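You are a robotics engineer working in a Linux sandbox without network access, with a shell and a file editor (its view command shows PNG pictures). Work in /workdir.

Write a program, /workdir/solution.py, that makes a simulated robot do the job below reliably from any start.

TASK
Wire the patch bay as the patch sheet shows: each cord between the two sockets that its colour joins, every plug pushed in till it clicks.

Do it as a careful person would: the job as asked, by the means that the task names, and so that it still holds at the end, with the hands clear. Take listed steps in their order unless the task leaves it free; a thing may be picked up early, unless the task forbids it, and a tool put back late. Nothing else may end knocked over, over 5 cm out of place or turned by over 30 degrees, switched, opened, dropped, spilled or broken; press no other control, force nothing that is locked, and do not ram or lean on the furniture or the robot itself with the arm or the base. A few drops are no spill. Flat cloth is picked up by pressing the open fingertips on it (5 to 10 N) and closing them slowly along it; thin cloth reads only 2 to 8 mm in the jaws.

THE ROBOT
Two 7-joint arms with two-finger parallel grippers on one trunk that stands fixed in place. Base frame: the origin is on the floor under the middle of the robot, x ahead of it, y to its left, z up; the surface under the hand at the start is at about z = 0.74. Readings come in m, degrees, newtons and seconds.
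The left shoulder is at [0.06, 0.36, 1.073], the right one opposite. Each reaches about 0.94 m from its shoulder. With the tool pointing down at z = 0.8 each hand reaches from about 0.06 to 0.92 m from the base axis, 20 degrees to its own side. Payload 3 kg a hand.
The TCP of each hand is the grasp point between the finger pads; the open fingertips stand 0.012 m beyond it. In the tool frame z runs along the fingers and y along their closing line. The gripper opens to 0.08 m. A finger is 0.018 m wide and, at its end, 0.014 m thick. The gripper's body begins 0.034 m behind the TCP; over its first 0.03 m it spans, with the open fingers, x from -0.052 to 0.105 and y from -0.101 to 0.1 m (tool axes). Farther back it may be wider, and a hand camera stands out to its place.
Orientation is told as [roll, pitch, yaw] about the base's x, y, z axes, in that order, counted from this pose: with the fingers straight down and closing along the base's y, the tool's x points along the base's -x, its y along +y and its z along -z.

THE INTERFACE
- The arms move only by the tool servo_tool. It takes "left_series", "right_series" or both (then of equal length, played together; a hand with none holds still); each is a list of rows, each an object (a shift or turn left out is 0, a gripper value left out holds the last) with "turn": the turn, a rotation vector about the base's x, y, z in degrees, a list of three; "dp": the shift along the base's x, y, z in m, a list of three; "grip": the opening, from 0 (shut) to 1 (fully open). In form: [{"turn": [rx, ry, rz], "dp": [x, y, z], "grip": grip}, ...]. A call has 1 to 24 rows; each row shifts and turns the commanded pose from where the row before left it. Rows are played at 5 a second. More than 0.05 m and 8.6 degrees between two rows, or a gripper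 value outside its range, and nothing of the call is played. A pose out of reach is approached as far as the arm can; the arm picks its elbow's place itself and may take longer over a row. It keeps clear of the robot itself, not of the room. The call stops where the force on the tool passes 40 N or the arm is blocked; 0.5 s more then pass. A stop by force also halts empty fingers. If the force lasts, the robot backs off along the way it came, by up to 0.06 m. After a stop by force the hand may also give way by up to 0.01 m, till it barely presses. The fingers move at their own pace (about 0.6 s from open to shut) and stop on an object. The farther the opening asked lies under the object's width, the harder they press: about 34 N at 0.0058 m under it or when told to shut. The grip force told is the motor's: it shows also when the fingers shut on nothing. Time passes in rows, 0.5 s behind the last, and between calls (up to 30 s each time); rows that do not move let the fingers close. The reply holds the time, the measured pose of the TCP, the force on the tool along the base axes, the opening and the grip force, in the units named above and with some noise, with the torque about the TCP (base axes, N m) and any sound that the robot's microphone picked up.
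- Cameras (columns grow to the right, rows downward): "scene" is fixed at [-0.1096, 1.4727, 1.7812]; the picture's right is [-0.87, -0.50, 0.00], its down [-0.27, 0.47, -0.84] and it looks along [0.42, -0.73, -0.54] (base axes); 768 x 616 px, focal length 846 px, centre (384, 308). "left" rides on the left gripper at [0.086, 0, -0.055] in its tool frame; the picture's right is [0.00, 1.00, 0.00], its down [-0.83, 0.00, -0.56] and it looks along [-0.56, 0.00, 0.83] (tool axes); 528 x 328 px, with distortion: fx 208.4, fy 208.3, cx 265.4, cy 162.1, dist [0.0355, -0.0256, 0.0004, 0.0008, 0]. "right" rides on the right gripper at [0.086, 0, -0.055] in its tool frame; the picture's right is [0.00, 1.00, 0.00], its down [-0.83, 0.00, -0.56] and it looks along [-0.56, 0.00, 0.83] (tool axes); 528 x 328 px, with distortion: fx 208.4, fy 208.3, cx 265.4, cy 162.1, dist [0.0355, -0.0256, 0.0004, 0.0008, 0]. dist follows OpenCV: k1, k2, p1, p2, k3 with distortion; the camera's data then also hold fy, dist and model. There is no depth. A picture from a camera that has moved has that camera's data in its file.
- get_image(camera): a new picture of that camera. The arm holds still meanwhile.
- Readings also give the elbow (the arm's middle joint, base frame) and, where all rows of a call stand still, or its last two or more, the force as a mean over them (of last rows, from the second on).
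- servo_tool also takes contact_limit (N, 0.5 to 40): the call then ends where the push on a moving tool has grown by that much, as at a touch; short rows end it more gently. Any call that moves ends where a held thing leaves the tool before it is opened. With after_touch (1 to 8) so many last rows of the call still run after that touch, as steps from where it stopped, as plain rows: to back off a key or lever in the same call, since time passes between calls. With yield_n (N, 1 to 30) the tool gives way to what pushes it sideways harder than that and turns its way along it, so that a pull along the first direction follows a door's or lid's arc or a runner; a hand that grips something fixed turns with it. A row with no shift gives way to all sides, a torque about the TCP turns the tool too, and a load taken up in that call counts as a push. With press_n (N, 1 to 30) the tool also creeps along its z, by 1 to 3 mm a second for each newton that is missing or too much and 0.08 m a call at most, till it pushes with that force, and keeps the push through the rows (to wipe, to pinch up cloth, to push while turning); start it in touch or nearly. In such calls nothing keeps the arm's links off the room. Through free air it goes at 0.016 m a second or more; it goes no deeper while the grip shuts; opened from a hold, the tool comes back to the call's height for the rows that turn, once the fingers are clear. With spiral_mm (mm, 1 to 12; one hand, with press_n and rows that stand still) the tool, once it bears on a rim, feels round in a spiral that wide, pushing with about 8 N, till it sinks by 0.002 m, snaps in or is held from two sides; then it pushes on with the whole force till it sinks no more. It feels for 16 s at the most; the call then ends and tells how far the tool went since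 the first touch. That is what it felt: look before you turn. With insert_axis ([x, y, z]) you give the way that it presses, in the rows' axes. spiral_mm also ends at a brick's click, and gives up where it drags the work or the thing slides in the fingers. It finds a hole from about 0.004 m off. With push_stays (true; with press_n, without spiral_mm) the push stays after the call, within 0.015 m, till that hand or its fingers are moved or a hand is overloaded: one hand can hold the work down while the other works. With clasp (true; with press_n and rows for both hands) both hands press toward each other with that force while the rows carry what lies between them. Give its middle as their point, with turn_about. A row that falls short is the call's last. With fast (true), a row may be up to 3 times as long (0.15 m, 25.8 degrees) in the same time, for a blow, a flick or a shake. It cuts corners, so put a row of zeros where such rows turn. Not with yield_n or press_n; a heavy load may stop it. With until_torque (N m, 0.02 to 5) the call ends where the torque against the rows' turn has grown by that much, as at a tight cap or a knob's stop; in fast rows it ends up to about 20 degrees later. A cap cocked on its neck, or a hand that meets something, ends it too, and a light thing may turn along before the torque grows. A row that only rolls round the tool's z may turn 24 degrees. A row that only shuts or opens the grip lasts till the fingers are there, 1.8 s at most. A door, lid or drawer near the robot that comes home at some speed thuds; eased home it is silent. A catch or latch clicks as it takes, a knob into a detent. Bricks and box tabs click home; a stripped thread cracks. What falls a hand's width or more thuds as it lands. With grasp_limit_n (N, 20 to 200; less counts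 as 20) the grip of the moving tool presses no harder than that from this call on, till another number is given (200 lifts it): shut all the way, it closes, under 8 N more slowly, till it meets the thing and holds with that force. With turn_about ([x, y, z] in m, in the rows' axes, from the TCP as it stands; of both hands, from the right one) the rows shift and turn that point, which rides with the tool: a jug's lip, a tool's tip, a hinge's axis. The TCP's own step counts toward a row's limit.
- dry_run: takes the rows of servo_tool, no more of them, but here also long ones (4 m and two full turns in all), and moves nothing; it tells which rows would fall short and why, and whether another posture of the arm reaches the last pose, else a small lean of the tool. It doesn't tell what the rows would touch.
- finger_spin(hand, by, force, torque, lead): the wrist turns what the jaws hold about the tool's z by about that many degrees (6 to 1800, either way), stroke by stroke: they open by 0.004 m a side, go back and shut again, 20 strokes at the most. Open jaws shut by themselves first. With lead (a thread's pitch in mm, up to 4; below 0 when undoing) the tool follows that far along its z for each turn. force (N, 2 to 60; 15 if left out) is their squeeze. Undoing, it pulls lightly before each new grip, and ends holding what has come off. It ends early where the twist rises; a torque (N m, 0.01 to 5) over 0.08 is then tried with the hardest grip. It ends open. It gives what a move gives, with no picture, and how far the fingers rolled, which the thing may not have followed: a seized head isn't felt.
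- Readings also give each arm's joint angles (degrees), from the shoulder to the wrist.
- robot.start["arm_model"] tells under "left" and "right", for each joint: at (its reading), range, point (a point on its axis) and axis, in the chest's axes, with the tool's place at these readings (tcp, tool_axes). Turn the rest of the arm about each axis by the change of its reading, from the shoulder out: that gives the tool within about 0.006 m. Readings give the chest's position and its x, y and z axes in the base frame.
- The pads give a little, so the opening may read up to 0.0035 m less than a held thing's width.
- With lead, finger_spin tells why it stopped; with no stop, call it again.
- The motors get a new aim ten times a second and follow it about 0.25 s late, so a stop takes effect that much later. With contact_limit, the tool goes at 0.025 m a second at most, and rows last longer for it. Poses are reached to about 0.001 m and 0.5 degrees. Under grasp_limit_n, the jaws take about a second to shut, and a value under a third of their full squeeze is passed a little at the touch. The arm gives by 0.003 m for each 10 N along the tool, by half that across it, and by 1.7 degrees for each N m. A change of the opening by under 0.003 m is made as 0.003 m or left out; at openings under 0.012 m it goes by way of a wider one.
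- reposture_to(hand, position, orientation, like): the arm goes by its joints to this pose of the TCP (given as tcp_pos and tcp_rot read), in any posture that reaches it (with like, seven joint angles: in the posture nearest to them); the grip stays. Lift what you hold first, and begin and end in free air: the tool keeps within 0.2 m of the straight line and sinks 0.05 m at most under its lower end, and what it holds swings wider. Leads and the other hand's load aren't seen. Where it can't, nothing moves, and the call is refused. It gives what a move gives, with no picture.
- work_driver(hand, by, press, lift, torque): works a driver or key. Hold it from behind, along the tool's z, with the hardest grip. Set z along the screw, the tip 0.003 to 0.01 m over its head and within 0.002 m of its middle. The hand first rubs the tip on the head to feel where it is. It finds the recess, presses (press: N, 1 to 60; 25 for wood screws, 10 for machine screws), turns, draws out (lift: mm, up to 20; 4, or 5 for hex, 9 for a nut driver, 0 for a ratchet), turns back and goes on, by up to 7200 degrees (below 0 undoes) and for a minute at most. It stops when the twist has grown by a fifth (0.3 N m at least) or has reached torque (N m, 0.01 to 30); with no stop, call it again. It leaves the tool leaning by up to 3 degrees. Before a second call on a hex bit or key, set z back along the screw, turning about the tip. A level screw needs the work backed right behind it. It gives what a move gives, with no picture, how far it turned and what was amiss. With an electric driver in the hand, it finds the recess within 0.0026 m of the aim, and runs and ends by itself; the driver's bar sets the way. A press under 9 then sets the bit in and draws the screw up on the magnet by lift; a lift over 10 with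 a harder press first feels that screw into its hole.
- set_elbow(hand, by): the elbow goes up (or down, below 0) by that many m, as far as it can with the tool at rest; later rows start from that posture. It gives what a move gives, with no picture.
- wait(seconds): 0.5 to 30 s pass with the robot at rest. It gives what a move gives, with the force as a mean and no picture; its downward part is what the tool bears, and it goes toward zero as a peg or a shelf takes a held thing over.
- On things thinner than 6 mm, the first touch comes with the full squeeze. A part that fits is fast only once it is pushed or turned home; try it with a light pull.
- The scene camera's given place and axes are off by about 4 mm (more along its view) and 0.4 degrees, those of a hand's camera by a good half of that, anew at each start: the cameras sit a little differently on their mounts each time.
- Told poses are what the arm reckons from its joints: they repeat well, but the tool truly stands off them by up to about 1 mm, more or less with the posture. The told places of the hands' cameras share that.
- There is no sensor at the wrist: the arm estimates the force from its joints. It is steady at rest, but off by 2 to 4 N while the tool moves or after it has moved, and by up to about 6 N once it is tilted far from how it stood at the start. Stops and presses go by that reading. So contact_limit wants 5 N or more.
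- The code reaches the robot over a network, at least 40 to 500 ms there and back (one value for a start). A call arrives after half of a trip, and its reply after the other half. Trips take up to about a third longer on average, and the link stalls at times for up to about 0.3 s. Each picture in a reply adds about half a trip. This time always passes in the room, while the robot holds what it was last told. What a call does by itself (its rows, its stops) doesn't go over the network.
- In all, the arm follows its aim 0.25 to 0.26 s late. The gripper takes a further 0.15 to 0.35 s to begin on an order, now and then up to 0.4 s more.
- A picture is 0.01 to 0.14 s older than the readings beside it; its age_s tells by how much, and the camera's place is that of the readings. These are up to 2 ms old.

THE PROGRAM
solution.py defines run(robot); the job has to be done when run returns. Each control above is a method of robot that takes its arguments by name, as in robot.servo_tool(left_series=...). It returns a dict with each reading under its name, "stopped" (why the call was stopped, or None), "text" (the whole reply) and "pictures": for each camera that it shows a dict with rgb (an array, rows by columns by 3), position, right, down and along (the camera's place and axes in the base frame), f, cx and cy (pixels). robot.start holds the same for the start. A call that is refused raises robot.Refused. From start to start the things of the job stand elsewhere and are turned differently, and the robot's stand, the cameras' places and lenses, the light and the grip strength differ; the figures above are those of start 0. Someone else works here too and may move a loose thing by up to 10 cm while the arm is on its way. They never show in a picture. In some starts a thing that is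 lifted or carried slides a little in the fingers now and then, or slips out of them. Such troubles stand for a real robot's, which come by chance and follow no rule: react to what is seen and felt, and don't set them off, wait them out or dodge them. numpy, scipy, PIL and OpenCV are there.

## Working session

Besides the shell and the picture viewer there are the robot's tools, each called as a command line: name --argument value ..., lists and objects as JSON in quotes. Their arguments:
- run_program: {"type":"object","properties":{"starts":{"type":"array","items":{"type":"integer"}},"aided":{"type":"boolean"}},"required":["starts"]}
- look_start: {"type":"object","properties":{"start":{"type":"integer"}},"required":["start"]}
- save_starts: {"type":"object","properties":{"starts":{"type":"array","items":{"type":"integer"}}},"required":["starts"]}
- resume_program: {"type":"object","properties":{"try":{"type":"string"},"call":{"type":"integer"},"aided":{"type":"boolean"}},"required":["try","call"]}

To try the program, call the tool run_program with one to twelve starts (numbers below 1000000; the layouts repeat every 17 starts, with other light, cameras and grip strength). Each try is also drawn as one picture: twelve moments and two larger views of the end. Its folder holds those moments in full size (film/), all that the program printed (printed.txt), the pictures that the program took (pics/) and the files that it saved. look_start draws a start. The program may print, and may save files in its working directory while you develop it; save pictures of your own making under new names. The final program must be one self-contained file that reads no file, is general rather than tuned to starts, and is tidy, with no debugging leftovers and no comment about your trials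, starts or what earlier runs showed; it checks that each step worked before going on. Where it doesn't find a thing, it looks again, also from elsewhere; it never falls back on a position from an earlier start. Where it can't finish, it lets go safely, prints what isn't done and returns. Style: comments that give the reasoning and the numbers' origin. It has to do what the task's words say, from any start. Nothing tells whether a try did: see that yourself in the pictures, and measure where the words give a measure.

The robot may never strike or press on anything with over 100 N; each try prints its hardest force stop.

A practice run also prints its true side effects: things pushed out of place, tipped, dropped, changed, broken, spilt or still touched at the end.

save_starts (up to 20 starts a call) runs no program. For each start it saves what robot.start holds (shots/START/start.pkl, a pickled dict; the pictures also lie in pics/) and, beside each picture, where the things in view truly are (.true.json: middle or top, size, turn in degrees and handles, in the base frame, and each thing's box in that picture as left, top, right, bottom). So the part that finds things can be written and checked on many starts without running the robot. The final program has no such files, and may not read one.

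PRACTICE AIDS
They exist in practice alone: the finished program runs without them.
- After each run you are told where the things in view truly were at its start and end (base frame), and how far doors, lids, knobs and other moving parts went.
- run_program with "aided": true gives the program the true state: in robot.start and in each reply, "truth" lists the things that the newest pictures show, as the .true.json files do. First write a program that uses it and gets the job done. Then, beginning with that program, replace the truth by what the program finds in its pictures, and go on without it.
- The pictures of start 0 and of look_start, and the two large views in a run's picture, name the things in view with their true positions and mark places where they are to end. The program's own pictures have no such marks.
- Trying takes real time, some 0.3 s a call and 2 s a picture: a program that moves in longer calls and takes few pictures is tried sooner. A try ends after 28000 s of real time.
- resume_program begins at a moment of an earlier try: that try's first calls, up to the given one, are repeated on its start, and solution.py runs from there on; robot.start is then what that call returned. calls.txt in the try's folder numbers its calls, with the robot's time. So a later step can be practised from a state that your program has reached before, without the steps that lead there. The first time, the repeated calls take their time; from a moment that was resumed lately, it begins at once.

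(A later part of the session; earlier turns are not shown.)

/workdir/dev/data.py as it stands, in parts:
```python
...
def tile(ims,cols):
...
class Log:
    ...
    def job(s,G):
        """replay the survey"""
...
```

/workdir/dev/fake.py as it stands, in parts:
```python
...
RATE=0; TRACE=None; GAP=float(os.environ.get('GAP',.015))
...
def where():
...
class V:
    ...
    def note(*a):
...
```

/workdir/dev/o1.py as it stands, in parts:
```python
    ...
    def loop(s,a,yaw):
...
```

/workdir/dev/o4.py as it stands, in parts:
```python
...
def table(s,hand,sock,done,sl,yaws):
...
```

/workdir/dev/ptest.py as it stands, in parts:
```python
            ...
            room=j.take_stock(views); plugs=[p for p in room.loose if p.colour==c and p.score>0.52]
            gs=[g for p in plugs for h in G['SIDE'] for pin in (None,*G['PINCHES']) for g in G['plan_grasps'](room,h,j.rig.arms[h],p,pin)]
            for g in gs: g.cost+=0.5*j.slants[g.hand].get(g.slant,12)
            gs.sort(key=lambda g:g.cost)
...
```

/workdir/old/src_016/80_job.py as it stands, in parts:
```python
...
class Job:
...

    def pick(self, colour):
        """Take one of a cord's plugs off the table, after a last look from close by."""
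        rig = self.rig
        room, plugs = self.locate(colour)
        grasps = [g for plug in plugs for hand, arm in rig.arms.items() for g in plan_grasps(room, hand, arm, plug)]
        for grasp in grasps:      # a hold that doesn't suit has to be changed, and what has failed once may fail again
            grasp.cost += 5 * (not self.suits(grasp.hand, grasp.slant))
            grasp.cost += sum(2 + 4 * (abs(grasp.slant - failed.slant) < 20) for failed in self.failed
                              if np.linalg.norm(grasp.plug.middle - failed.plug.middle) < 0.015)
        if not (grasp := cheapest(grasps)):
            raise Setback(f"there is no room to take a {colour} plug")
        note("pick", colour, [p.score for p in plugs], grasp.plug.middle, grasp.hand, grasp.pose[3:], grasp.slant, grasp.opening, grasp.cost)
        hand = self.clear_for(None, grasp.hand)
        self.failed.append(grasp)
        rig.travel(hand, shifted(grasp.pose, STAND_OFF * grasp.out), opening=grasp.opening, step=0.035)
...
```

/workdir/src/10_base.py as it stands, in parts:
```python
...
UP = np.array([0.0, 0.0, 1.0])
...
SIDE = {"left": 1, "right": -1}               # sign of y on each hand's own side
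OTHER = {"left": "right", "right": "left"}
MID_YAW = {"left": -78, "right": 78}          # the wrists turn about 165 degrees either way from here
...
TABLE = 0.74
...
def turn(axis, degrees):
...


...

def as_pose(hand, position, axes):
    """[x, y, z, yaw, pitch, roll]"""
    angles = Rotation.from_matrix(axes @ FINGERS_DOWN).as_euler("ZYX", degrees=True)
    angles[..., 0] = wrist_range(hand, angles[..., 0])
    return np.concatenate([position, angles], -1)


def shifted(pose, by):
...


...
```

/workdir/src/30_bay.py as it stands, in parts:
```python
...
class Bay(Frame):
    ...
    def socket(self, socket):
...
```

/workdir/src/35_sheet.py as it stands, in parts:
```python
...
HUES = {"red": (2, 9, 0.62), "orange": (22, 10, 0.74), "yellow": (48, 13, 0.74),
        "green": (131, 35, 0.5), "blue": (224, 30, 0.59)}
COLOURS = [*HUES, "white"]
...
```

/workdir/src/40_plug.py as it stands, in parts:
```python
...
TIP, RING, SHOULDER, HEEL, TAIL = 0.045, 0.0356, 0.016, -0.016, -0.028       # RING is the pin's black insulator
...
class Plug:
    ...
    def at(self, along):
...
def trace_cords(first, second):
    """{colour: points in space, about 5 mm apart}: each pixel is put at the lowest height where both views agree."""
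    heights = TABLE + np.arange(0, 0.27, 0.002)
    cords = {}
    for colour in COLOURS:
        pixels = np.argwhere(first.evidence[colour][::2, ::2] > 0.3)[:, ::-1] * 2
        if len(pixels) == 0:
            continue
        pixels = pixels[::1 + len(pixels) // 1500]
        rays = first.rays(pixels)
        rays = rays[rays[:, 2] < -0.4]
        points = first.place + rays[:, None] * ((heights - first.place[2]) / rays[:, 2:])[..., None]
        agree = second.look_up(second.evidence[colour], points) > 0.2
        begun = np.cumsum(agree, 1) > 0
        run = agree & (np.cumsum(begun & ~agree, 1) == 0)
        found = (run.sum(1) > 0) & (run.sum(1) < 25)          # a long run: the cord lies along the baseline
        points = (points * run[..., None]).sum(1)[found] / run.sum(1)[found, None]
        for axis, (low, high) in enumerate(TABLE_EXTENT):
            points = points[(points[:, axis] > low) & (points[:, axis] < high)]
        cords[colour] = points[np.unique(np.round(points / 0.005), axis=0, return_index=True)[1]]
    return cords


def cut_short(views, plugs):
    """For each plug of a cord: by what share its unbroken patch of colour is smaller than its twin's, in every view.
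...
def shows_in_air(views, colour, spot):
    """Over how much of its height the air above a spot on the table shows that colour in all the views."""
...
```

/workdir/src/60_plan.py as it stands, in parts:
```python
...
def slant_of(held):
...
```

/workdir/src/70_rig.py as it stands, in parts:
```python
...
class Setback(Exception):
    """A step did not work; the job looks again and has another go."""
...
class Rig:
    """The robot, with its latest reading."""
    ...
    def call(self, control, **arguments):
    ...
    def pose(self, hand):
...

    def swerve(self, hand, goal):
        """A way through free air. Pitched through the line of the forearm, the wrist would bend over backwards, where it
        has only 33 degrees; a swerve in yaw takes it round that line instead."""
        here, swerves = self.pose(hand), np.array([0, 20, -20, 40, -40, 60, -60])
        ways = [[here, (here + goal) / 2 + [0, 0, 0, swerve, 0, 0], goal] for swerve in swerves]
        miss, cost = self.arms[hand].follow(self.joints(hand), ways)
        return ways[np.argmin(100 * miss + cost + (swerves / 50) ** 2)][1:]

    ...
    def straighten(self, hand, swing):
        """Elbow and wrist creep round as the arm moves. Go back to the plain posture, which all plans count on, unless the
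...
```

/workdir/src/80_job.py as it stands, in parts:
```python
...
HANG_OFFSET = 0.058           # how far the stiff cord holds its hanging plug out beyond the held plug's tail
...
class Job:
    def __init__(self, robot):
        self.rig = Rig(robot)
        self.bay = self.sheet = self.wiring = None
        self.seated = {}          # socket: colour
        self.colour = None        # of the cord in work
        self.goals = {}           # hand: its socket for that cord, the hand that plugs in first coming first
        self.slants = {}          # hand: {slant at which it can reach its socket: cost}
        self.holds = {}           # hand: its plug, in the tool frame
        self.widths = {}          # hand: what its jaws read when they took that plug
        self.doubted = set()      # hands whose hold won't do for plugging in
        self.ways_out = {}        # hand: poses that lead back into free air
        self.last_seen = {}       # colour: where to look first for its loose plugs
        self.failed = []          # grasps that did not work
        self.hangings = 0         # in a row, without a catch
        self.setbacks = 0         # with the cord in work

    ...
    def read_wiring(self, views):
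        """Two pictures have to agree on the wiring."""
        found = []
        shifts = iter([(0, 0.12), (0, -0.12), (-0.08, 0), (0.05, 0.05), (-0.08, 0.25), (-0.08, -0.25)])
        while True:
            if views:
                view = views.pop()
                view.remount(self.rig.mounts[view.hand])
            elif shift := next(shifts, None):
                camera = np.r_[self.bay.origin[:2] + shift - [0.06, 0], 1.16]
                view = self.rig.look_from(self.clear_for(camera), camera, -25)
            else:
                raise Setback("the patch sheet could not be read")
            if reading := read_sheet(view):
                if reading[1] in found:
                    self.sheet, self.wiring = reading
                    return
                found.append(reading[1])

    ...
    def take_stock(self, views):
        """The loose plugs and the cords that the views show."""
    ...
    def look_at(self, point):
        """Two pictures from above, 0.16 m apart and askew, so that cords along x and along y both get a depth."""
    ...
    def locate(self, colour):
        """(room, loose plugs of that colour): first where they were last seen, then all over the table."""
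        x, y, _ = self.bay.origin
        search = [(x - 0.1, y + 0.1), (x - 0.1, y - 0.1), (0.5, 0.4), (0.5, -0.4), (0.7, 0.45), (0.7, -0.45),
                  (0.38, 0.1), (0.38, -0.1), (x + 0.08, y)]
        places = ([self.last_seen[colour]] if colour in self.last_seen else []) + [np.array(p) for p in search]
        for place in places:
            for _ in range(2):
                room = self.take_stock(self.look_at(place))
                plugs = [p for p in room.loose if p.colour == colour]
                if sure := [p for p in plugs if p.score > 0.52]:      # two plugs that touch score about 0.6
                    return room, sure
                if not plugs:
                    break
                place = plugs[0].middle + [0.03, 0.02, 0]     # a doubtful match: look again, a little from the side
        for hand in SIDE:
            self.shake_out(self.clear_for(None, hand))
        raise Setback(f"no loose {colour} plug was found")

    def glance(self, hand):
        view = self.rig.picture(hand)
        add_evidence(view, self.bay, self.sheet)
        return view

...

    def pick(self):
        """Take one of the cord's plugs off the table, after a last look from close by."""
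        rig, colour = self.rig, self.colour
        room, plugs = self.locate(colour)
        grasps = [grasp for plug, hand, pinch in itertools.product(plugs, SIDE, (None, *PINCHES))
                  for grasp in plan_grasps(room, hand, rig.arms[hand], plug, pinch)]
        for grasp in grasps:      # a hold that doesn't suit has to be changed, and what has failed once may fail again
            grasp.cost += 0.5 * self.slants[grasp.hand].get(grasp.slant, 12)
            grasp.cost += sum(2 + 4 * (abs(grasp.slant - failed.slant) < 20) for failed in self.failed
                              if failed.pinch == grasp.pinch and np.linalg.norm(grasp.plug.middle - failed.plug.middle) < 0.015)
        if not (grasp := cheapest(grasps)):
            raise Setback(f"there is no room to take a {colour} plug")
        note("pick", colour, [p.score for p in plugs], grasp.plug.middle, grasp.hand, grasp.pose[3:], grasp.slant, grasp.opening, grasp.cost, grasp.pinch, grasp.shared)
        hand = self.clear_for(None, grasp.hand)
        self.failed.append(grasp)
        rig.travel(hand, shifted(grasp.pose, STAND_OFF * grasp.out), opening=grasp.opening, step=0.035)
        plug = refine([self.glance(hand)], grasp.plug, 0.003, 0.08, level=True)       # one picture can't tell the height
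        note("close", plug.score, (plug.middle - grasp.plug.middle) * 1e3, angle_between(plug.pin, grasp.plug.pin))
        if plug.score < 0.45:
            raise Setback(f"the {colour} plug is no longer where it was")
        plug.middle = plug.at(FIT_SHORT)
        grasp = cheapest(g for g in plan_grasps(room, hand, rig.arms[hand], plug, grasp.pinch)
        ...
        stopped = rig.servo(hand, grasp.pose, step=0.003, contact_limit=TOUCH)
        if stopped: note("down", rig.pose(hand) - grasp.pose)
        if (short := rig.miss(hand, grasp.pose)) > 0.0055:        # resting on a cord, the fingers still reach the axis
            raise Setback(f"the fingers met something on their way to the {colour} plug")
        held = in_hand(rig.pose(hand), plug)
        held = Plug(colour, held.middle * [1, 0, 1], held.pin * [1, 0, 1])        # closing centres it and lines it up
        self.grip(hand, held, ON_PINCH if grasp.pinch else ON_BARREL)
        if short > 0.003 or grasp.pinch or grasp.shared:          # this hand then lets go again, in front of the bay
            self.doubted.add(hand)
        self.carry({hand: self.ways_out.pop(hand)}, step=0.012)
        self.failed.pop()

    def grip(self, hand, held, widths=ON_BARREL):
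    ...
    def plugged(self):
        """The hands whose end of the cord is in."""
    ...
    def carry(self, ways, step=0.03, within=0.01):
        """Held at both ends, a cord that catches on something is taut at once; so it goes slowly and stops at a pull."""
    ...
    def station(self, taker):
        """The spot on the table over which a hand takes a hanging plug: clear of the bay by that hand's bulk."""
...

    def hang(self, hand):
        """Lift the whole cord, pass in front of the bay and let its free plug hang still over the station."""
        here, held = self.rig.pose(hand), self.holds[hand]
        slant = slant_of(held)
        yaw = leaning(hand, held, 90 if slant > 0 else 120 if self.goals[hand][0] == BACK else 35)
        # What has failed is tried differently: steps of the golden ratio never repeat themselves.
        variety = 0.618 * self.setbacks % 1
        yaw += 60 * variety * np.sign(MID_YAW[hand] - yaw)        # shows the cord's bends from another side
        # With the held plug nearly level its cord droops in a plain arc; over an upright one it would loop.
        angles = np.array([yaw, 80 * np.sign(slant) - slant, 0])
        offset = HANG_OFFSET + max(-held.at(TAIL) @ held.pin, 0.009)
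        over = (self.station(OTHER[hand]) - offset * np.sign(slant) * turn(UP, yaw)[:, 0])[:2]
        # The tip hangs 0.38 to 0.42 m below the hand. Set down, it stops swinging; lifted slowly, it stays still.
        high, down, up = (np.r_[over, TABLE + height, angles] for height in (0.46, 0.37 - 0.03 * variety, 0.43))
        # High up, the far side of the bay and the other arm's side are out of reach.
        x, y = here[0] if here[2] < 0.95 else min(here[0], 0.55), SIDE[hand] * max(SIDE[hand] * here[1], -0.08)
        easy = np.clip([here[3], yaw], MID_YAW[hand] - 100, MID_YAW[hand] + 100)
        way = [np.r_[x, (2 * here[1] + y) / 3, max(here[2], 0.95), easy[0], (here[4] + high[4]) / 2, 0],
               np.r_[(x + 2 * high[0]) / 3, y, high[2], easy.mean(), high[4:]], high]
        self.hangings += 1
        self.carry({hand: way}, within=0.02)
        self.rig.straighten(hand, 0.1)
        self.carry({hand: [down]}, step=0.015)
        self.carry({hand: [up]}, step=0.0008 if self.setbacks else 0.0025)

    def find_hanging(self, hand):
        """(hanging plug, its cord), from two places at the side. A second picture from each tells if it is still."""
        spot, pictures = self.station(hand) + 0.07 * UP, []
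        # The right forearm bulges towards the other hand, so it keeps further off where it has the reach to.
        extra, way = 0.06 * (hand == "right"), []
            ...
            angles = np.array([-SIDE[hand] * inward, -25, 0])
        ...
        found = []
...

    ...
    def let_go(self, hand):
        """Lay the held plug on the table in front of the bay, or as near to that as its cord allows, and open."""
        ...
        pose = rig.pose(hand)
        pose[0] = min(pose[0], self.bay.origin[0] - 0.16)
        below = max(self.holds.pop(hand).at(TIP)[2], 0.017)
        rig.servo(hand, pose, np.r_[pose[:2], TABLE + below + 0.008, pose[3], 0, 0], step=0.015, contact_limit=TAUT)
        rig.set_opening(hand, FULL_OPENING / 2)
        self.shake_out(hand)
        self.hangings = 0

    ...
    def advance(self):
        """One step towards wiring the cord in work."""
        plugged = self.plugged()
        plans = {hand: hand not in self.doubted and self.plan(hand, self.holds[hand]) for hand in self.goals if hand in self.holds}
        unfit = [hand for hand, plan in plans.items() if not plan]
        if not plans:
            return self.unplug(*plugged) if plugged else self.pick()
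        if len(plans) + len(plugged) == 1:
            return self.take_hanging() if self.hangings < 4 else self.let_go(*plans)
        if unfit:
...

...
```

```bash
cd /workdir && python - <<'E'
p='src/80_job.py'; s=open(p).read()
def rep(a,b):
    global s
    assert s.count(a)==1,(s.count(a),a)
    s=s.replace(a,b)
rep('''        self.hangings = 0         # in a row, without a catch
''','''        self.strays = []          # colours of loose cords, once for each time that they lay on a socket
        self.hangings = 0         # in a row, without a catch
        self.tangles = 0          # how often another cord was seen to hang on the held one
        self.laden = False        # whether one may hang on it now
''')
rep('''        """(room, loose plugs of that colour): first where they were last seen, then all over the table."""''',
    '''        """(room, loose plugs of that colour, views): first where they were last seen, then all over the table."""''')
rep('''                room = self.take_stock(self.look_at(place))
''','''                room = self.take_stock(views := self.look_at(place))
''')
rep('''                    return room, sure
''','''                    return room, sure, views
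''')
rep('''    def glance(self, hand):
''','''    def others(self):
        """The colours of the loose cords besides the one in work."""
        return [colour for colour in self.wiring if colour != self.colour and colour not in self.seated.values()]

    def stray(self):
        """The colour of a loose cord that lies by a socket of the cord in work, where it would get under the plug; or None.
        White can't be told from the bay's print and metal."""
        colours = [colour for colour in self.others() if colour in HUES and self.strays.count(colour) < 3]
        if colours:
            mouths = np.array([self.bay.socket(socket) for socket in self.goals.values()])
            cords = trace_cords(*self.look_at(mouths.mean(0)))
            for colour in colours:
                near = (np.linalg.norm(cords[colour][:, None] - mouths, axis=2).min(1) < 0.025).sum()
                if near: note("stray?", colour, near)
                if near >= 3:
                    self.strays.append(colour)
                    return colour
        return None

    def glance(self, hand):
''')
rep('''    def pick(self):
        """Take one of the cord's plugs off the table, after a last look from close by."""
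        rig, colour = self.rig, self.colour
        room, plugs = self.locate(colour)
''','''    def pick(self, colour):
        """Take one of a cord's plugs off the table, after a last look from close by. Of a cord that is laced through
        another, the end that lies on top lifts clear; the end that runs under first would wind round it."""
        rig = self.rig
        room, plugs, views = self.locate(colour)
        under = [plug for plug, share in zip(plugs, cut_short(views, plugs)) if share > 0.1]
''')
rep('''            grasp.cost += 0.5 * self.slants[grasp.hand].get(grasp.slant, 12)
''','''            grasp.cost += 0.5 * self.slants[grasp.hand].get(grasp.slant, 12) + 7 * (grasp.plug in under)
''')
rep('''grasp.pinch, grasp.shared)
''','''grasp.pinch, grasp.shared, len(under), grasp.plug in under)
''')
rep('''            self.doubted.add(hand)
        self.carry({hand: self.ways_out.pop(hand)}, step=0.012)
''','''            self.doubted.add(hand)
        self.laden, self.tangles = bool(under), 0
        self.carry({hand: self.ways_out.pop(hand)}, step=0.012)
''')
rep('''    def hang(self, hand):
        """Lift the whole cord, pass in front of the bay and let its free plug hang still over the station."""
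        here, held = self.rig.pose(hand), self.holds[hand]
        slant = slant_of(held)
''','''    def lift(self, hand, place, yaw):
        """Lift the whole cord and take it to a place, passing in front of the bay. Returns the hand's pose there."""
        here, slant = self.rig.pose(hand), slant_of(self.holds[hand])
        # With the held plug nearly level its cord droops in a plain arc; over an upright one it would loop.
        high = np.r_[place, yaw, 80 * np.sign(slant) - slant, 0]
        # High up, the far side of the bay and the other arm's side are out of reach.
        x, y = here[0] if here[2] < 0.95 else min(here[0], 0.55), SIDE[hand] * max(SIDE[hand] * here[1], -0.08)
        easy = easy_yaw(hand, [here[3], yaw])
        way = [np.r_[x, (2 * here[1] + y) / 3, max(here[2], 0.95), easy[0], (here[4] + high[4]) / 2, 0],
               np.r_[(x + 2 * high[0]) / 3, y, high[2], easy.mean(), high[4:]], high]
        self.carry({hand: way}, within=0.02)
        self.rig.straighten(hand, 0.1)
        return high

    def swing_out(self, hand):
        """Take the held cord far out to the hand's own side, so that one that has come along falls off away from the bay."""
        x, y, _ = self.bay.origin
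        place = [min(x - 0.17, 0.47), y / 2 + 0.52 * SIDE[hand], TABLE + 0.5]
        out = self.lift(hand, place, easy_yaw(hand, self.rig.pose(hand)[3]))
        out[0] = 0.56             # well back from the table's edge
        self.carry({hand: [out]}, within=0.02)
        if self.tangles:
            self.rig.shake(hand)
        self.laden = False
        return out

    def set_aside(self, hand):
        """Lay the held cord out straight, far from the bay."""
        out = self.swing_out(hand)
        self.carry({hand: [shifted(out, [-0.11, 0, -0.14]), np.r_[0.68, out[1], TABLE + 0.15, out[3:]]]}, within=0.02)
        self.lay_down(hand, self.rig.pose(hand))

    def hang(self, hand):
        """Let the cord's free plug hang still over the station."""
        held = self.holds[hand]
        slant = slant_of(held)
''')
a=s.index('''        # With the held plug nearly level its cord droops in a plain arc; over an upright one it would loop.
        angles =''')
b=s.index('''    def find_hanging(self, hand):''')
s=s[:a]+'''        offset = HANG_OFFSET + max(-held.at(TAIL) @ held.pin, 0.009)
        over = self.station(OTHER[hand]) - offset * np.sign(slant) * turn(UP, yaw)[:, 0]
        self.hangings += 1
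        # The tip hangs 0.38 to 0.42 m below the hand. Set down, it stops swinging; lifted slowly, it stays still.
        high = self.lift(hand, over + 0.46 * UP, yaw)
        self.carry({hand: [shifted(high, -(0.09 + 0.03 * variety) * UP)]}, step=0.015)
        self.carry({hand: [shifted(high, -0.03 * UP)]}, step=0.0008 if self.setbacks else 0.0025)

'''+s[b:]
rep('''        found = []
        for views in zip(*pictures):
''','''        for colour in self.others():
            if shows_in_air([pair[0] for pair in pictures], colour, self.station(hand)) > 0.11:     # by chance, up to 0.08
                self.laden, self.tangles = True, self.tangles + 1
                raise Setback(f"the {colour} cord hangs on the {self.colour} one")
        found = []
        for views in zip(*pictures):
''')
rep('''        pose[0] = min(pose[0], self.bay.origin[0] - 0.16)
        below =''','''        pose[0] = min(pose[0], self.bay.origin[0] - 0.16)
        self.lay_down(hand, pose)

    def lay_down(self, hand, pose):
        rig = self.rig
        below =''')
rep('''        plugged = self.plugged()
        plans = {''','''        plugged = self.plugged()
        for hand, held in self.holds.items():
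            if held.colour != self.colour or self.laden and self.tangles > 1:
                return self.set_aside(hand)
            if self.laden:
                return self.swing_out(hand)
        plans = {''')
rep('''else self.pick()''','''else self.pick(self.stray() or self.colour)''')
open(p,'w').write(s)

p='src/10_base.py'; s=open(p).read()
rep('''def as_pose(''','''def easy_yaw(hand, yaws):
    return np.clip(yaws, MID_YAW[hand] - 100, MID_YAW[hand] + 100)


def as_pose(''')
open(p,'w').write(s)

p='src/70_rig.py'; s=open(p).read()
rep('''    def swerve(self''','''    def shake(self, hand):
        """Up and down by 0.08 m, a few times."""
        rows = [{"dp": [0, 0, dz]} for dz in (0.08, 0, -0.08, 0)]
        self.call("servo_tool", **{hand + "_series": 5 * rows}, fast=True)

    def swerve(self''')
open(p,'w').write(s)

p='src/40_plug.py'; s=open(p).read()
rep('''    cords = {}
    for colour in COLOURS:
        pixels = np.argwhere''','''    cords = dict.fromkeys(COLOURS, np.zeros((0, 3)))
    for colour in COLOURS:
        pixels = np.argwhere''')
open(p,'w').write(s)
E
sed -i 's/g.cost+=0.5\*j.slants\[g.hand\].get(g.slant,12)/g.cost+=0.5*j.slants[g.hand].get(g.slant,12)+7*(g.plug in under)/; s/^            gs=\[g for p in plugs/            under=[p for p,s in zip(plugs,G["cut_short"](views,plugs)) if s>.1]\n&/' dev/ptest.py
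python dev/ptest.py -v 024_start78:blue 024_start95:blue 024_start81:yellow 024_start81:blue 023_start65:green 024_start92:yellow 2>&1 | cut -c1-170; cat dev/fall.sh; sed -n 1,200p dev/fake.py
```

```text
024_start78 103 pick blue (0.842, 0.775) [0.5704 -0.3238 0.7470] right [-7.0 0.0000 -0.0001] 90 0.014 8.8 0.031 False
       [np.float64(0.84), np.float64(0.77)] [ 0.586 -0.284  0.747] right sl 90 op 0.014 pinch 0.031 shared 0 cost 9.4 ang [-6  0  0]
       [np.float64(0.84), np.float64(0.77)] [ 0.586 -0.284  0.747] right sl -90 op 0.014 pinch 0.031 shared 0 cost 9.4 ang [174   0   0]
       [np.float64(0.84), np.float64(0.77)] [ 0.57  -0.324  0.747] right sl 90 op 0.014 pinch 0.031 shared 0 cost 15.8 ang [-7  0  0]
       [np.float64(0.84), np.float64(0.77)] [ 0.57  -0.324  0.747] right sl -90 op 0.014 pinch 0.031 shared 0 cost 15.8 ang [173   0   0]
       [np.float64(0.84), np.float64(0.77)] [ 0.57  -0.324  0.747] right sl 110 op 0.028 pinch None shared 1 cost 25.1 ang [ -7 -20   0]
024_start95 95 pick blue (0.824, 0.785) [0.5685 -0.3238 0.7470] right [-7.3 0.0000 -0.0001] 90 0.014 8.8 0.031 False
       [np.float64(0.82), np.float64(0.79)] [ 0.584 -0.284  0.747] right sl 90 op 0.014 pinch 0.031 shared 0 cost 9.2 ang [-6  0  0]
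       [np.float64(0.82), np.float64(0.79)] [ 0.584 -0.284  0.747] right sl -90 op 0.014 pinch 0.031 shared 0 cost 9.3 ang [174   0   0]
       [np.float64(0.82), np.float64(0.79)] [ 0.569 -0.324  0.747] right sl 90 op 0.014 pinch 0.031 shared 0 cost 15.8 ang [-7  0  0]
       [np.float64(0.82), np.float64(0.79)] [ 0.569 -0.324  0.747] right sl -90 op 0.014 pinch 0.031 shared 0 cost 15.8 ang [173   0   0]
       [np.float64(0.82), np.float64(0.79)] [ 0.569 -0.324  0.747] right sl 110 op 0.028 pinch None shared 1 cost 25.9 ang [ -7 -20   0]
024_start81 324 pick yellow (0.796, 0.782) [0.3802 -0.2452 0.7470] right [215.4 -24.0 0.0000] -66 0.028 0.702 None False
       [np.float64(0.8), np.float64(0.78)] [ 0.403 -0.281  0.747] right sl -66 op 0.028 pinch None shared 0 cost 1.4 ang [217 -24   0]
       [np.float64(0.8), np.float64(0.78)] [ 0.403 -0.281  0.747] right sl -74 op 0.028 pinch None shared 0 cost 1.5 ang [217 -16   0]
       [np.float64(0.8), np.float64(0.78)] [ 0.403 -0.281  0.747] left sl -66 op 0.028 pinch None shared 0 cost 2.1 ang [-143  -24    0]
       [np.float64(0.8), np.float64(0.78)] [ 0.403 -0.281  0.747] right sl -58 op 0.028 pinch None shared 0 cost 2.6 ang [217 -32   0]
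       [np.float64(0.8), np.float64(0.78)] [ 0.403 -0.281  0.747] left sl -58 op 0.028 pinch None shared 0 cost 3.0 ang [-143  -32    0]
       [np.float64(0.8), np.float64(0.78)] [ 0.403 -0.281  0.747] left sl 70 op 0.028 pinch None shared 0 cost 6.6 ang [37 20  0]
024_start81 113 pick blue (0.822, 0.817) [0.4993 -0.0660 0.7470] left [-15.0 -20.0 -0.0001] 110 0.028 6.81 None False
       [np.float64(0.82), np.float64(0.82)] [ 0.508 -0.027  0.747] left sl 110 op 0.028 pinch None shared 0 cost 8.0 ang [-20 -20   0]
       [np.float64(0.82), np.float64(0.82)] [ 0.508 -0.027  0.747] right sl 110 op 0.028 pinch None shared 0 cost 8.8 ang [-20 -20   0]
       [np.float64(0.82), np.float64(0.82)] [ 0.508 -0.027  0.747] right sl 90 op 0.014 pinch 0.031 shared 0 cost 9.0 ang [-20   0   0]
       [np.float64(0.82), np.float64(0.82)] [ 0.508 -0.027  0.747] left sl 90 op 0.014 pinch 0.031 shared 0 cost 9.1 ang [-20   0   0]
       [np.float64(0.82), np.float64(0.82)] [ 0.508 -0.027  0.747] right sl -90 op 0.014 pinch 0.031 shared 0 cost 9.1 ang [160   0   0]
       [np.float64(0.82), np.float64(0.82)] [ 0.508 -0.027  0.747] left sl -90 op 0.014 pinch 0.031 shared 0 cost 9.1 ang [-200    0    0]
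023_start65 32 pick green (0.863, 0.822) [0.5364 0.2285 0.7470] left [-143.1 -24.0 0.0000] -66 0.028 9.88 False True
       [np.float64(0.86), np.float64(0.82)] [0.536 0.229 0.747] left sl -66 op 0.028 pinch None shared 1 cost 18.9 ang [-143  -24    0]
       [np.float64(0.86), np.float64(0.82)] [0.536 0.229 0.747] left sl -58 op 0.028 pinch None shared 1 cost 19.9 ang [-143  -32    0]
       [np.float64(0.86), np.float64(0.82)] [0.536 0.229 0.747] left sl -74 op 0.028 pinch None shared 1 cost 23.1 ang [-143  -16    0]
       [np.float64(0.86), np.float64(0.82)] [0.536 0.229 0.747] left sl 70 op 0.028 pinch None shared 1 cost 23.8 ang [37 20  0]
       [np.float64(0.86), np.float64(0.82)] [0.536 0.229 0.747] left sl 50 op 0.028 pinch None shared 1 cost 24.7 ang [37 40  0]
       [np.float64(0.86), np.float64(0.82)] [0.536 0.229 0.747] left sl 90 op 0.014 pinch -0.039 shared 1 cost 26.4 ang [37  0  0]
024_start92 285 pick yellow (0.781, 0.752) [0.4070 -0.2602 0.7470] right [175.8 -24.0 0.0001] -66 0.028 0.532 None False
       [np.float64(0.78), np.float64(0.75)] [ 0.407 -0.26   0.747] right sl -66 op 0.028 pinch None shared 0 cost 0.5 ang [176 -24   0]
       [np.float64(0.78), np.float64(0.75)] [ 0.407 -0.26   0.747] right sl -74 op 0.028 pinch None shared 0 cost 0.6 ang [176 -16   0]
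       [np.float64(0.78), np.float64(0.75)] [ 0.407 -0.26   0.747] left sl -66 op 0.028 pinch None shared 0 cost 1.0 ang [-184  -24    0]
       [np.float64(0.78), np.float64(0.75)] [ 0.407 -0.26   0.747] right sl -58 op 0.028 pinch None shared 0 cost 2.1 ang [176 -32   0]
       [np.float64(0.78), np.float64(0.75)] [ 0.407 -0.26   0.747] left sl -58 op 0.028 pinch None shared 0 cost 3.8 ang [-184  -32    0]
       [np.float64(0.78), np.float64(0.75)] [ 0.407 -0.26   0.747] left sl -74 op 0.028 pinch None shared 0 cost 4.4 ang [-184  -16    0]
#!/bin/bash
cd /workdir; export OMP_NUM_THREADS=1
(timeout 570 python dev/fake.py "$@" 0 1 2 3 4 5 6 7 8 > /tmp/a.txt 2>&1 & timeout 570 python dev/fake.py "$@" 9 10 11 12 13 14 15 16 > /tmp/b.txt 2>&1; wait); cat /tmp/a.txt /tmp/b.txt > /tmp/ab.txt
"""kinematic fake of the robot with stubbed perception: python dev/fake.py [-v] [-f rate] layouts"""
from data import *
import time, traceback
args=sys.argv[1:]; VERB='-v' in args; args=[a for a in args if a!='-v']
RATE=0; TRACE=None; GAP=float(os.environ.get('GAP',.015))
if '-t' in args: i=args.index('-t'); TRACE=int(args[i+1]),int(args[i+2]),args[i+3]; del args[i:i+4]
if '-f' in args: i=args.index('-f'); RATE=float(args[i+1]); del args[i:i+2]
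G=source(); globals().update({k:v for k,v in G.items() if not k.startswith('__')})
lay,wiring=pickle.load(open('dev/lay.pkl','rb')); STOCK=pickle.load(open('dev/stock.pkl','rb'))
def where():
    return '/'.join(f.name for f in traceback.extract_stack() if f.filename=='sol' and f.name not in('run','wire','advance','call','play','servo','go','move','carry'))
class Fake:
    Refused=KeyError
    def __init__(s,n):
        s.start=pickle.load(open(f'shots/{n}/start.pkl','rb')); s.arms={h:Arm(s.start,h) for h in SIDE}
        s.q={h:np.array(s.start[h+'_joint angles'],float)[None] for h in SIDE}; s.w={h:.08 for h in SIDE}; s.t=0; s.n=0; s.flags={}; s.job=None
        s.rng=np.random.default_rng(n)
    def tp(s,h):
        _,_,p,T=s.arms[h].forward(s.q[h]); return p[0],T[0]
    def reply(s,**k):
        r=dict(stopped=None,time=s.t); s.n+=1
        for h in SIDE:
            p,T=s.tp(h); r[h+'_tcp_pos']=p; r[h+'_tcp_rot']=Rotation.from_matrix(T@FINGERS_DOWN).as_euler('xyz',degrees=True)
            r[h+'_gripper_width']=s.w[h]; r[h+'_joint angles']=s.q[h][0].copy(); r[h+'_wrist_force']=np.zeros(3); r[h+'_elbow']=s.arms[h].forward(s.q[h])[0][0,3]
        if TRACE and TRACE[0]<=s.n<=TRACE[1]:
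            print(s.n,where()[-28:].rjust(28),*[f"{as_pose(h,*s.tp(h))[:3].round(2)} {as_pose(h,*s.tp(h))[3:].round().astype(int)} {s.q[h][0].round().astype(int)}" for h in SIDE if h[0] in TRACE[2]])
        r.update(k); return r
    def flag(s,what,h,val):
        k=(s.job.colour,h[0],where(),what)
        if k not in s.flags or abs(val)>abs(s.flags[k][0]): s.flags[k]=(val,s.n,as_pose(h,*s.tp(h)),s.q[h][0].round())
    def check(s,h,miss):
        q=s.q[h][0]; pts=s.arms[h].forward(s.q[h])[0][0]
        if miss>.01: s.flag('miss',h,miss)
        if q[3]>171: s.flag('q4',h,q[3])
        if abs(q[4])>158: s.flag('q5',h,q[4])
        if q[5]<-10: s.flag('q6',h,q[5])
        if q[6]<-204 or q[6]>114: s.flag('q7',h,q[6])
        if pts[3,2]<.95: s.flag('elbow',h,1/pts[3,2])
        if pts[4,2]<.85: s.flag('wristlow',h,1/pts[4,2])
        j=s.job
        if j.sheet is not None:
            room=s.room(); pose=as_pose(h,*s.tp(h))[None]; c=room.clearance(pose,s.w[h])[0]
            if c<0.001 and not (h in j.holds or s.w[h]<.03) or c<-.0075 or (c<0.001 and s.bare.clearance(pose,s.w[h])[0]<.001): s.flag('touch',h,c-1e-3)
        if np.linalg.norm(s.tp('left')[0]-s.tp('right')[0])<.5:
            g=arm_gap(G,s.arms,{k:s.q[k][0] for k in SIDE},s.w)
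            if g[0]<GAP: s.flag('gap '+g[1],h,g[0]-1)
        if len(j.holds)==2:
            d=np.linalg.norm(s.tp('left')[0]-s.tp('right')[0])
            if d>.36 and 'take_hanging' not in where() and 'side_by_side' not in where() or d>.41: s.flag('taut',h,d)
        elif len(j.holds)==1 and h in j.holds:
            for k in j.goals.values():
                if k in j.seated:
                    d=np.linalg.norm(s.tp(h)[0]-j.bay.socket(k)-SEATED_HEIGHT*UP)
                    if d>.35: s.flag('taut',h,d)
    def room(s):
        key=tuple(s.job.seated)
        if getattr(s,'key',None)!=key: s.key=key; s._room=s.job.bare_room(); s.bare=Room(s.job.bay,s.job.sheet,{})
        return s._room
    def servo_tool(s,press_n=None,contact_limit=None,spiral_mm=None,insert_axis=None,**series):
        assert set(series)<={'left_series','right_series'},series
        n={len(v) for v in series.values()}; assert len(n)==1; n=n.pop(); assert 1<=n<=24
        cmd={k[:-7]:list(s.tp(k[:-7])) for k in series}; extra={}
        if press_n:
            h,=cmd; s.t+=4
            if press_n>20 and s.rng.random()>2*RATE: extra['heard']='snap'; cmd[h][0]=cmd[h][0]-DETENT*UP
        if contact_limit in (28,31):
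            n=7; extra['stopped']='touch'; s.t+=2
            if s.rng.random()>2*RATE: extra['heard']='snap'
            else: n=1
        elif contact_limit: s.t+=max(sum(max(np.linalg.norm(r['dp'])/.025-.2,0) for r in v) for v in series.values())
        if contact_limit==20 and 'find_hole' not in where() and s.rng.random()<RATE/3: n=n//2+1; extra['stopped']='taut'
        if contact_limit==12 and 'release' in where() and s.rng.random()<RATE: n=n//2+1; extra['stopped']='touch'
        for i in range(n):
            for h,c in cmd.items():
                row=series[h+'_series'][i]; dp=np.array(row.get('dp',[0,0,0])); t=np.array(row.get('turn',[0,0,0]))
                assert np.linalg.norm(dp)<=.05 and np.linalg.norm(t)<=8.6,row
                if 'grip' in row:
                    assert 0<=row['grip']<=1
                    s.w[h]=row['grip']*.08 or ((.0045 if s.w[h]<.0145 else .0135) if s.rng.random()>RATE else 0.)
                c[0]=c[0]+dp; c[1]=Rotation.from_rotvec(t,degrees=True).as_matrix()@c[1]
                goal=as_pose(h,*c)[None]
                for _ in range(3 if i<n-1 else 8): s.q[h],_,miss=s.arms[h].towards(s.q[h],goal)
                s.check(h,miss[0])
                if h in s.job.holds and s.rng.random()<RATE/150 and not press_n:
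                    s.w[h]=0.; s.t+=.2*i+.8; return s.reply(stopped='the held thing left the tool')
        s.t+=.2*n+.8
        return s.reply(**extra)
    def set_elbow(s,hand,by):
        A=s.arms[hand]; goal=as_pose(hand,*s.tp(hand))[None]; z0=A.forward(s.q[hand])[0][0,3,2]
        for _ in range(200):
            z=A.forward(s.q[hand]+np.r_[np.zeros((1,7)),np.eye(7)*.1])[0][:,3,2]
            if z[0]>z0+by: break
            q=s.q[hand]+unit(z[1:]-z[0])
            for _ in range(2): q=A.towards(q,goal)[0]
            s.q[hand]=q
        s.t+=3; return s.reply()
    def reposture_to(s,hand,position,orientation,like):
        s.q[hand]=np.array(like)[None]; s.t+=2.5; r=s.reply()
        assert np.abs(Rotation.from_euler('xyz',orientation,degrees=True).as_matrix()@FINGERS_DOWN-s.tp(hand)[1]).max()<.02
        return r
class V:
    def __init__(s,h): s.hand=h
    def remount(s,m): pass
def trial(n):
    F=Fake(n); o,y,so,sy=lay[n]; bay=Bay(*o,y); sheet=Sheet(*so,sy,30); loose,cords=STOCK[n]
    def note(*a):
        if VERB: print('#%d'%F.n,*a)
        elif a[0] in('swing','stray','elbow'): F.flag(a[0],a[1],1)
    def find_plugs(views,colour):
        if 'find_hanging' in where(): return [hanging(views)]
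        return [Plug(c,m,p,.8) for c,m,p in loose if c==colour]
    def hanging(views,spot=None):
        r=np.random.default_rng(F.job.hangings+len(F.job.seated)*7+n*100+F.n//50)
        return Plug(F.job.colour,F.job.station(views[0].hand)+r.normal(size=3)*[.015,.015,.008]+.07*UP,-UP+r.normal(size=3)*.15,.8)
    Rig.picture=lambda s,h:(setattr(F,'t',F.t+.5),V(h))[1]
    G.update(note=note,peek=lambda*a:0,scene=lambda*a:0,find_bay=lambda v:bay,fit_bay=lambda b,v:(bay,{h:np.zeros(6) for h in SIDE}),read_sheet=lambda v:(sheet,wiring),
      add_evidence=lambda*a:0,find_plugs=find_plugs,trace_cords=lambda*a:{c:p for c,p in cords.items() if c not in F.job.seated.values()},refine=lambda v,p,*a,**k:Plug(p.colour,p.middle,p.pin,.8),
      find_hanging_white=hanging,follow_cord=lambda v,p:p.at(TAIL)+np.cumsum([.008*unit(-p.pin*.8**i+UP*(1-.8**i)) for i in range(25)],0),plug_shows=lambda*a:F.rng.random()<.6,find_socket=lambda*a:None,
      print=lambda*a:print('   ',F.n,F.job.colour,*a))
    init=Job.__init__
    def mine(s,r): init(s,r); F.job=s
    Job.__init__=mine; t=time.time()
    try: G['run'](F)
    finally: Job.__init__=init
    print(f'== {n}: calls {F.n} sim {F.t:.0f} cpu {time.time()-t:.0f}')
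    for k,v in F.flags.items(): print('     ',*k,'%.3f'%v[0],v[1],v[2][:3].round(2),v[2][3:].round().astype(int),v[3].astype(int))
for n in map(int,args): trial(n)
```

```bash
cd /workdir && python - <<'E'
p='src/80_job.py'; s=open(p).read()
def rep(a,b):
    global s
    assert s.count(a)==1,(s.count(a),a)
    s=s.replace(a,b)
rep('''        x, y, _ = self.bay.origin
        place = [min(x - 0.17, 0.47), y / 2 + 0.52''','''        x, y, _ = self.bay.origin
        self.laden = False
        place = [min(x - 0.17, 0.47), y / 2 + 0.52''')
rep('''            self.rig.shake(hand)
        self.laden = False
''','''            self.rig.shake(hand)
''')
rep('''        self.laden, self.tangles = bool(under), 0
''','''        self.laden, self.tangles = bool(under) or colour != self.colour, 0
''')
rep('''            if held.colour != self.colour or self.laden and self.tangles > 1:
                return self.set_aside(hand)
            if self.laden:
                return self.swing_out(hand)
''','''            if self.laden:
                return self.swing_out(hand) if held.colour == self.colour and self.tangles < 2 else self.set_aside(hand)
            if held.colour != self.colour:
                return self.let_go(hand)
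''')
rep('''        self.laden = False        # whether one may hang on it now
''','''        self.laden = False        # whether the held cord is to go out to the side first
''')
open(p,'w').write(s)
p='dev/fake.py'; s=open(p).read()
rep("insert_axis=None,**series","insert_axis=None,fast=False,**series")
rep("np.linalg.norm(dp)<=.05 and","np.linalg.norm(dp)<=.05*(1+2*fast) and")
rep("trace_cords=lambda*a:{c:p for c,p in cords.items() if c not in F.job.seated.values()}","trace_cords=trace,cut_short=lambda v,p:(F.rng.random(len(p))<LACE)*.3,shows_in_air=lambda*a:.15*(F.rng.random()<LACE/4)")
rep("    Rig.picture=","""    def trace(*a):
        d={c:cords.get(c,np.zeros((0,3))) if c not in F.job.seated.values() else np.zeros((0,3)) for c in COLOURS}
        if where().endswith('stray'):
            for c in d:
                if F.rng.random()<LACE/4: d[c]=np.tile(bay.socket(F.job.goals['left']),(5,1))
        return d
    Rig.picture=""")
rep("RATE=0; TRACE=None;","LACE=float(os.environ.get('LACE',0)); RATE=0; TRACE=None;")
open(p,'w').write(s)
E
LACE=0.35 GAP=0.005 bash dev/fall.sh; grep -c . /tmp/ab.txt; grep -E "^==|Trace|Error|wired" /tmp/ab.txt | tr '\n' ';' | cut -c1-1500; echo; grep -E "swing_out|set_aside|stray|/lift" /tmp/ab.txt | cut -c1-170 | head -50; grep Trying /tmp/ab.txt | sed -E 's/^ *[0-9]+ [a-z]+ //; s/(red|green|blue|white|yellow|orange)/C/g' | sort | uniq -c
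```

```text
247
    529 orange All cords are wired.;== 0: calls 529 sim 1800 cpu 36;    571 orange All cords are wired.;== 1: calls 571 sim 2016 cpu 40;    360 orange All cords are wired.;== 2: calls 360 sim 1288 cpu 26;    696 orange All cords are wired.;== 3: calls 696 sim 2441 cpu 49;    317 orange All cords are wired.;== 4: calls 317 sim 1126 cpu 23;    417 orange All cords are wired.;== 5: calls 417 sim 1433 cpu 30;    448 orange All cords are wired.;== 6: calls 448 sim 1527 cpu 30;    557 orange All cords are wired.;== 7: calls 557 sim 1911 cpu 39;    372 orange All cords are wired.;== 8: calls 372 sim 1345 cpu 26;    563 orange All cords are wired.;== 9: calls 563 sim 2003 cpu 39;    420 orange All cords are wired.;== 10: calls 420 sim 1470 cpu 29;    337 orange All cords are wired.;== 11: calls 337 sim 1208 cpu 26;    421 orange All cords are wired.;== 12: calls 421 sim 1480 cpu 30;    565 orange All cords are wired.;== 13: calls 565 sim 1965 cpu 40;    599 orange All cords are wired.;== 14: calls 599 sim 2090 cpu 40;    441 orange All cords are wired.;== 15: calls 441 sim 1600 cpu 29;    371 orange All cords are wired.;== 16: calls 371 sim 1324 cpu 27;

      green r set_aside/lay_down q7 -206.333 54 [ 0.68 -0.47  0.77] [178   0   0] [  13   44  -24  106   29   36 -206]
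      green r set_aside/lay_down/set_opening q7 -206.333 55 [ 0.68 -0.47  0.77] [178   0   0] [  13   44  -24  106   29   36 -206]
      green r set_aside/lay_down/shake_out/rise q7 -205.155 56 [ 0.68 -0.47  0.81] [178   0   0] [  15   40  -26  108   27   39 -205]
      blue l swing_out/shake q7 -207.786 226 [0.56 0.57 1.32] [-178   -6    0] [  34   12  -66   73    8  107 -208]
      blue l set_aside/swing_out/shake q7 -209.000 183 [0.56 0.57 1.32] [-177   -6    0] [  39   15  -74   73   12  108 -209]
      blue l set_aside/swing_out/shake miss 0.010 183 [0.56 0.57 1.32] [-176   -6    0] [  40   16  -76   73   13  108 -209]
      blue l set_aside/lay_down/shake_out/straighten elbow 1.000 189 [0.68 0.57 0.98] [-178    0    0] [ 131  -28 -145  100  -18   58 -185]
      blue l set_aside/lay_down/shake_out/straighten swing 1.000 189 [0.68 0.57 0.98] [-178    0    0] [ 131  -28 -145  100  -18   58 -185]
      white l swing_out/lift q7 -205.579 342 [0.47 0.57 1.24] [-177   -6    0] [ -43  -14   14  108    1   91 -206]
      blue l set_aside/lay_down/shake_out/straighten elbow 1.000 207 [0.68 0.57 0.98] [-164    0    0] [ 131  -28 -145  100  -18   58 -171]
      blue l set_aside/lay_down/shake_out/straighten swing 1.000 207 [0.68 0.57 0.98] [-164    0    0] [ 131  -28 -145  100  -18   58 -171]
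      blue l swing_out/shake q7 -205.483 266 [0.56 0.57 1.32] [-178   -6    0] [  26    9  -55   73    5  107 -205]
      red l set_aside miss 0.026 459 [0.6  0.57 0.97] [-173   -6    0] [  31   25  -56  114   21   60 -209]
      red l set_aside q7 -209.000 459 [0.55 0.57 1.  ] [-175   -6    0] [  47   16  -72  121   15   61 -209]
      red l set_aside/lay_down q7 -209.000 460 [0.68 0.57 0.89] [-176   -6    0] [  12   39  -36   96   24   58 -209]
      red l set_aside/lay_down miss 0.012 460 [0.68 0.57 0.79] [-174   -1    0] [   4   46  -24  100   26   41 -209]
      red l set_aside/lay_down/set_opening q7 -209.000 461 [0.68 0.57 0.77] [-175    0    0] [   0   46  -20  100   24   38 -209]
      red l set_aside/lay_down/shake_out/rise q7 -208.164 462 [0.68 0.57 0.81] [-175    0    0] [   2   42  -22  102   23   40 -208]
      green r set_aside q7 -204.492 255 [ 0.68 -0.55  0.89] [178  -6   0] [   7   35  -27   99   17   56 -204]
      green r set_aside/lay_down q7 -209.000 256 [ 0.68 -0.55  0.78] [178  -1   0] [   4   44  -22  102   24   39 -209]
      green r set_aside/lay_down/set_opening q7 -209.000 257 [ 0.68 -0.55  0.77] [178   0   0] [   2   46  -20  102   24   36 -209]
      green r set_aside/lay_down/shake_out/rise q7 -208.115 258 [ 0.68 -0.55  0.8 ] [178   0   0] [   3   41  -21  104   22   39 -208]
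      green r set_aside/lay_down q7 -205.842 29 [ 0.68 -0.52  0.78] [178   0   0] [   3   43  -18  104   21   36 -206]
      green r set_aside/lay_down/set_opening q7 -205.842 30 [ 0.68 -0.52  0.78] [178   0   0] [   3   43  -18  104   21   36 -206]
      green r set_aside/lay_down/shake_out/rise q7 -204.972 31 [ 0.68 -0.52  0.81] [178   0   0] [   4   39  -20  106   20   39 -205]
      white r set_aside/lay_down q7 -209.000 151 [ 0.68 -0.52  0.78] [178   0   0] [   8   44  -23  104   27   37 -209]
      white r set_aside/lay_down/set_opening q7 -209.000 152 [ 0.68 -0.52  0.78] [178   0   0] [   8   44  -23  104   27   37 -209]
      white r set_aside/lay_down/shake_out/rise q7 -207.977 153 [ 0.68 -0.52  0.81] [178   0   0] [   9   40  -25  105   25   40 -208]
      yellow l set_aside/lay_down q7 -209.000 240 [0.68 0.52 0.78] [-178    0    0] [   8   44  -23  104   27   37 -209]
      yellow l set_aside/lay_down/set_opening q7 -209.000 241 [0.68 0.52 0.78] [-178    0    0] [   8   44  -23  104   27   37 -209]
      yellow l set_aside/lay_down/shake_out/rise q7 -207.975 242 [0.68 0.52 0.81] [-178    0    0] [   9   40  -25  105   25   40 -208]
      yellow r set_aside/lay_down q7 -209.000 263 [ 0.68 -0.52  0.78] [178   0   0] [   8   44  -23  104   27   37 -209]
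      yellow r set_aside/lay_down/set_opening q7 -209.000 264 [ 0.68 -0.52  0.78] [178   0   0] [   8   44  -23  104   27   37 -209]
      yellow r set_aside/lay_down/shake_out/rise q7 -207.977 265 [ 0.68 -0.52  0.81] [178   0   0] [   9   40  -25  105   25   40 -208]
      blue l set_aside/lay_down q7 -209.000 83 [0.68 0.52 0.8 ] [-178   -4    0] [  13   44  -30  102   28   46 -209]
      blue l set_aside/lay_down/set_opening q7 -209.000 84 [0.68 0.52 0.78] [-177    0    0] [   9   45  -24  104   28   37 -209]
      blue l set_aside/lay_down/shake_out/rise q7 -207.943 85 [0.68 0.52 0.81] [-177    0    0] [  10   41  -26  105   26   40 -208]
      yellow l set_aside/swing_out/lift q7 -204.674 222 [0.44 0.52 1.24] [-178  -14    0] [ -46  -19   21  110    1  100 -205]
      yellow l set_aside/lay_down q7 -209.000 226 [0.68 0.52 0.8 ] [-178   -4    0] [  13   44  -30  102   28   46 -209]
      yellow l set_aside/lay_down/set_opening q7 -209.000 227 [0.68 0.52 0.78] [-177    0    0] [   9   45  -24  104   28   37 -209]
      yellow l set_aside/lay_down/shake_out/rise q7 -207.943 228 [0.68 0.52 0.81] [-177    0    0] [  10   41  -26  105   26   40 -208]
      green r set_aside/lay_down/shake_out/straighten elbow 1.000 94 [ 0.68 -0.47  0.98] [178   0   0] [ 136  -24 -143  106  -17   56 -177]
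      green r set_aside/lay_down/shake_out/straighten swing 1.000 94 [ 0.68 -0.47  0.98] [178   0   0] [ 136  -24 -143  106  -17   56 -177]
      blue l set_aside q7 -204.915 233 [0.64 0.57 0.93] [-178  -14    0] [   7   31  -30   99   11   67 -205]
      blue l set_aside/lay_down q7 -209.000 234 [0.68 0.57 0.81] [-178   -4    0] [   3   44  -24   99   22   46 -209]
      blue l set_aside/lay_down/set_opening q7 -209.000 235 [0.68 0.57 0.78] [-177    0    0] [  -1   45  -18  101   21   38 -209]
      blue l set_aside/lay_down/shake_out/rise q7 -208.236 236 [0.68 0.57 0.81] [-177    0    0] [   0   41  -20  102   20   41 -208]
      white l set_aside/swing_out q7 -205.140 346 [0.56 0.57 1.24] [-178  -14    0] [  25   11  -52   83    3  103 -205]
      white l set_aside q7 -209.000 324 [0.62 0.57 0.95] [-178  -14    0] [  18   30  -43  103   16   69 -209]
      white l set_aside/lay_down q7 -209.000 325 [0.68 0.57 0.88] [-178  -12    0] [  11   45  -36   90   23   66 -209]
      6 Trying again: the C cord hangs in the hand's way.
     50 Trying again: the C cord hangs on the C one.
```

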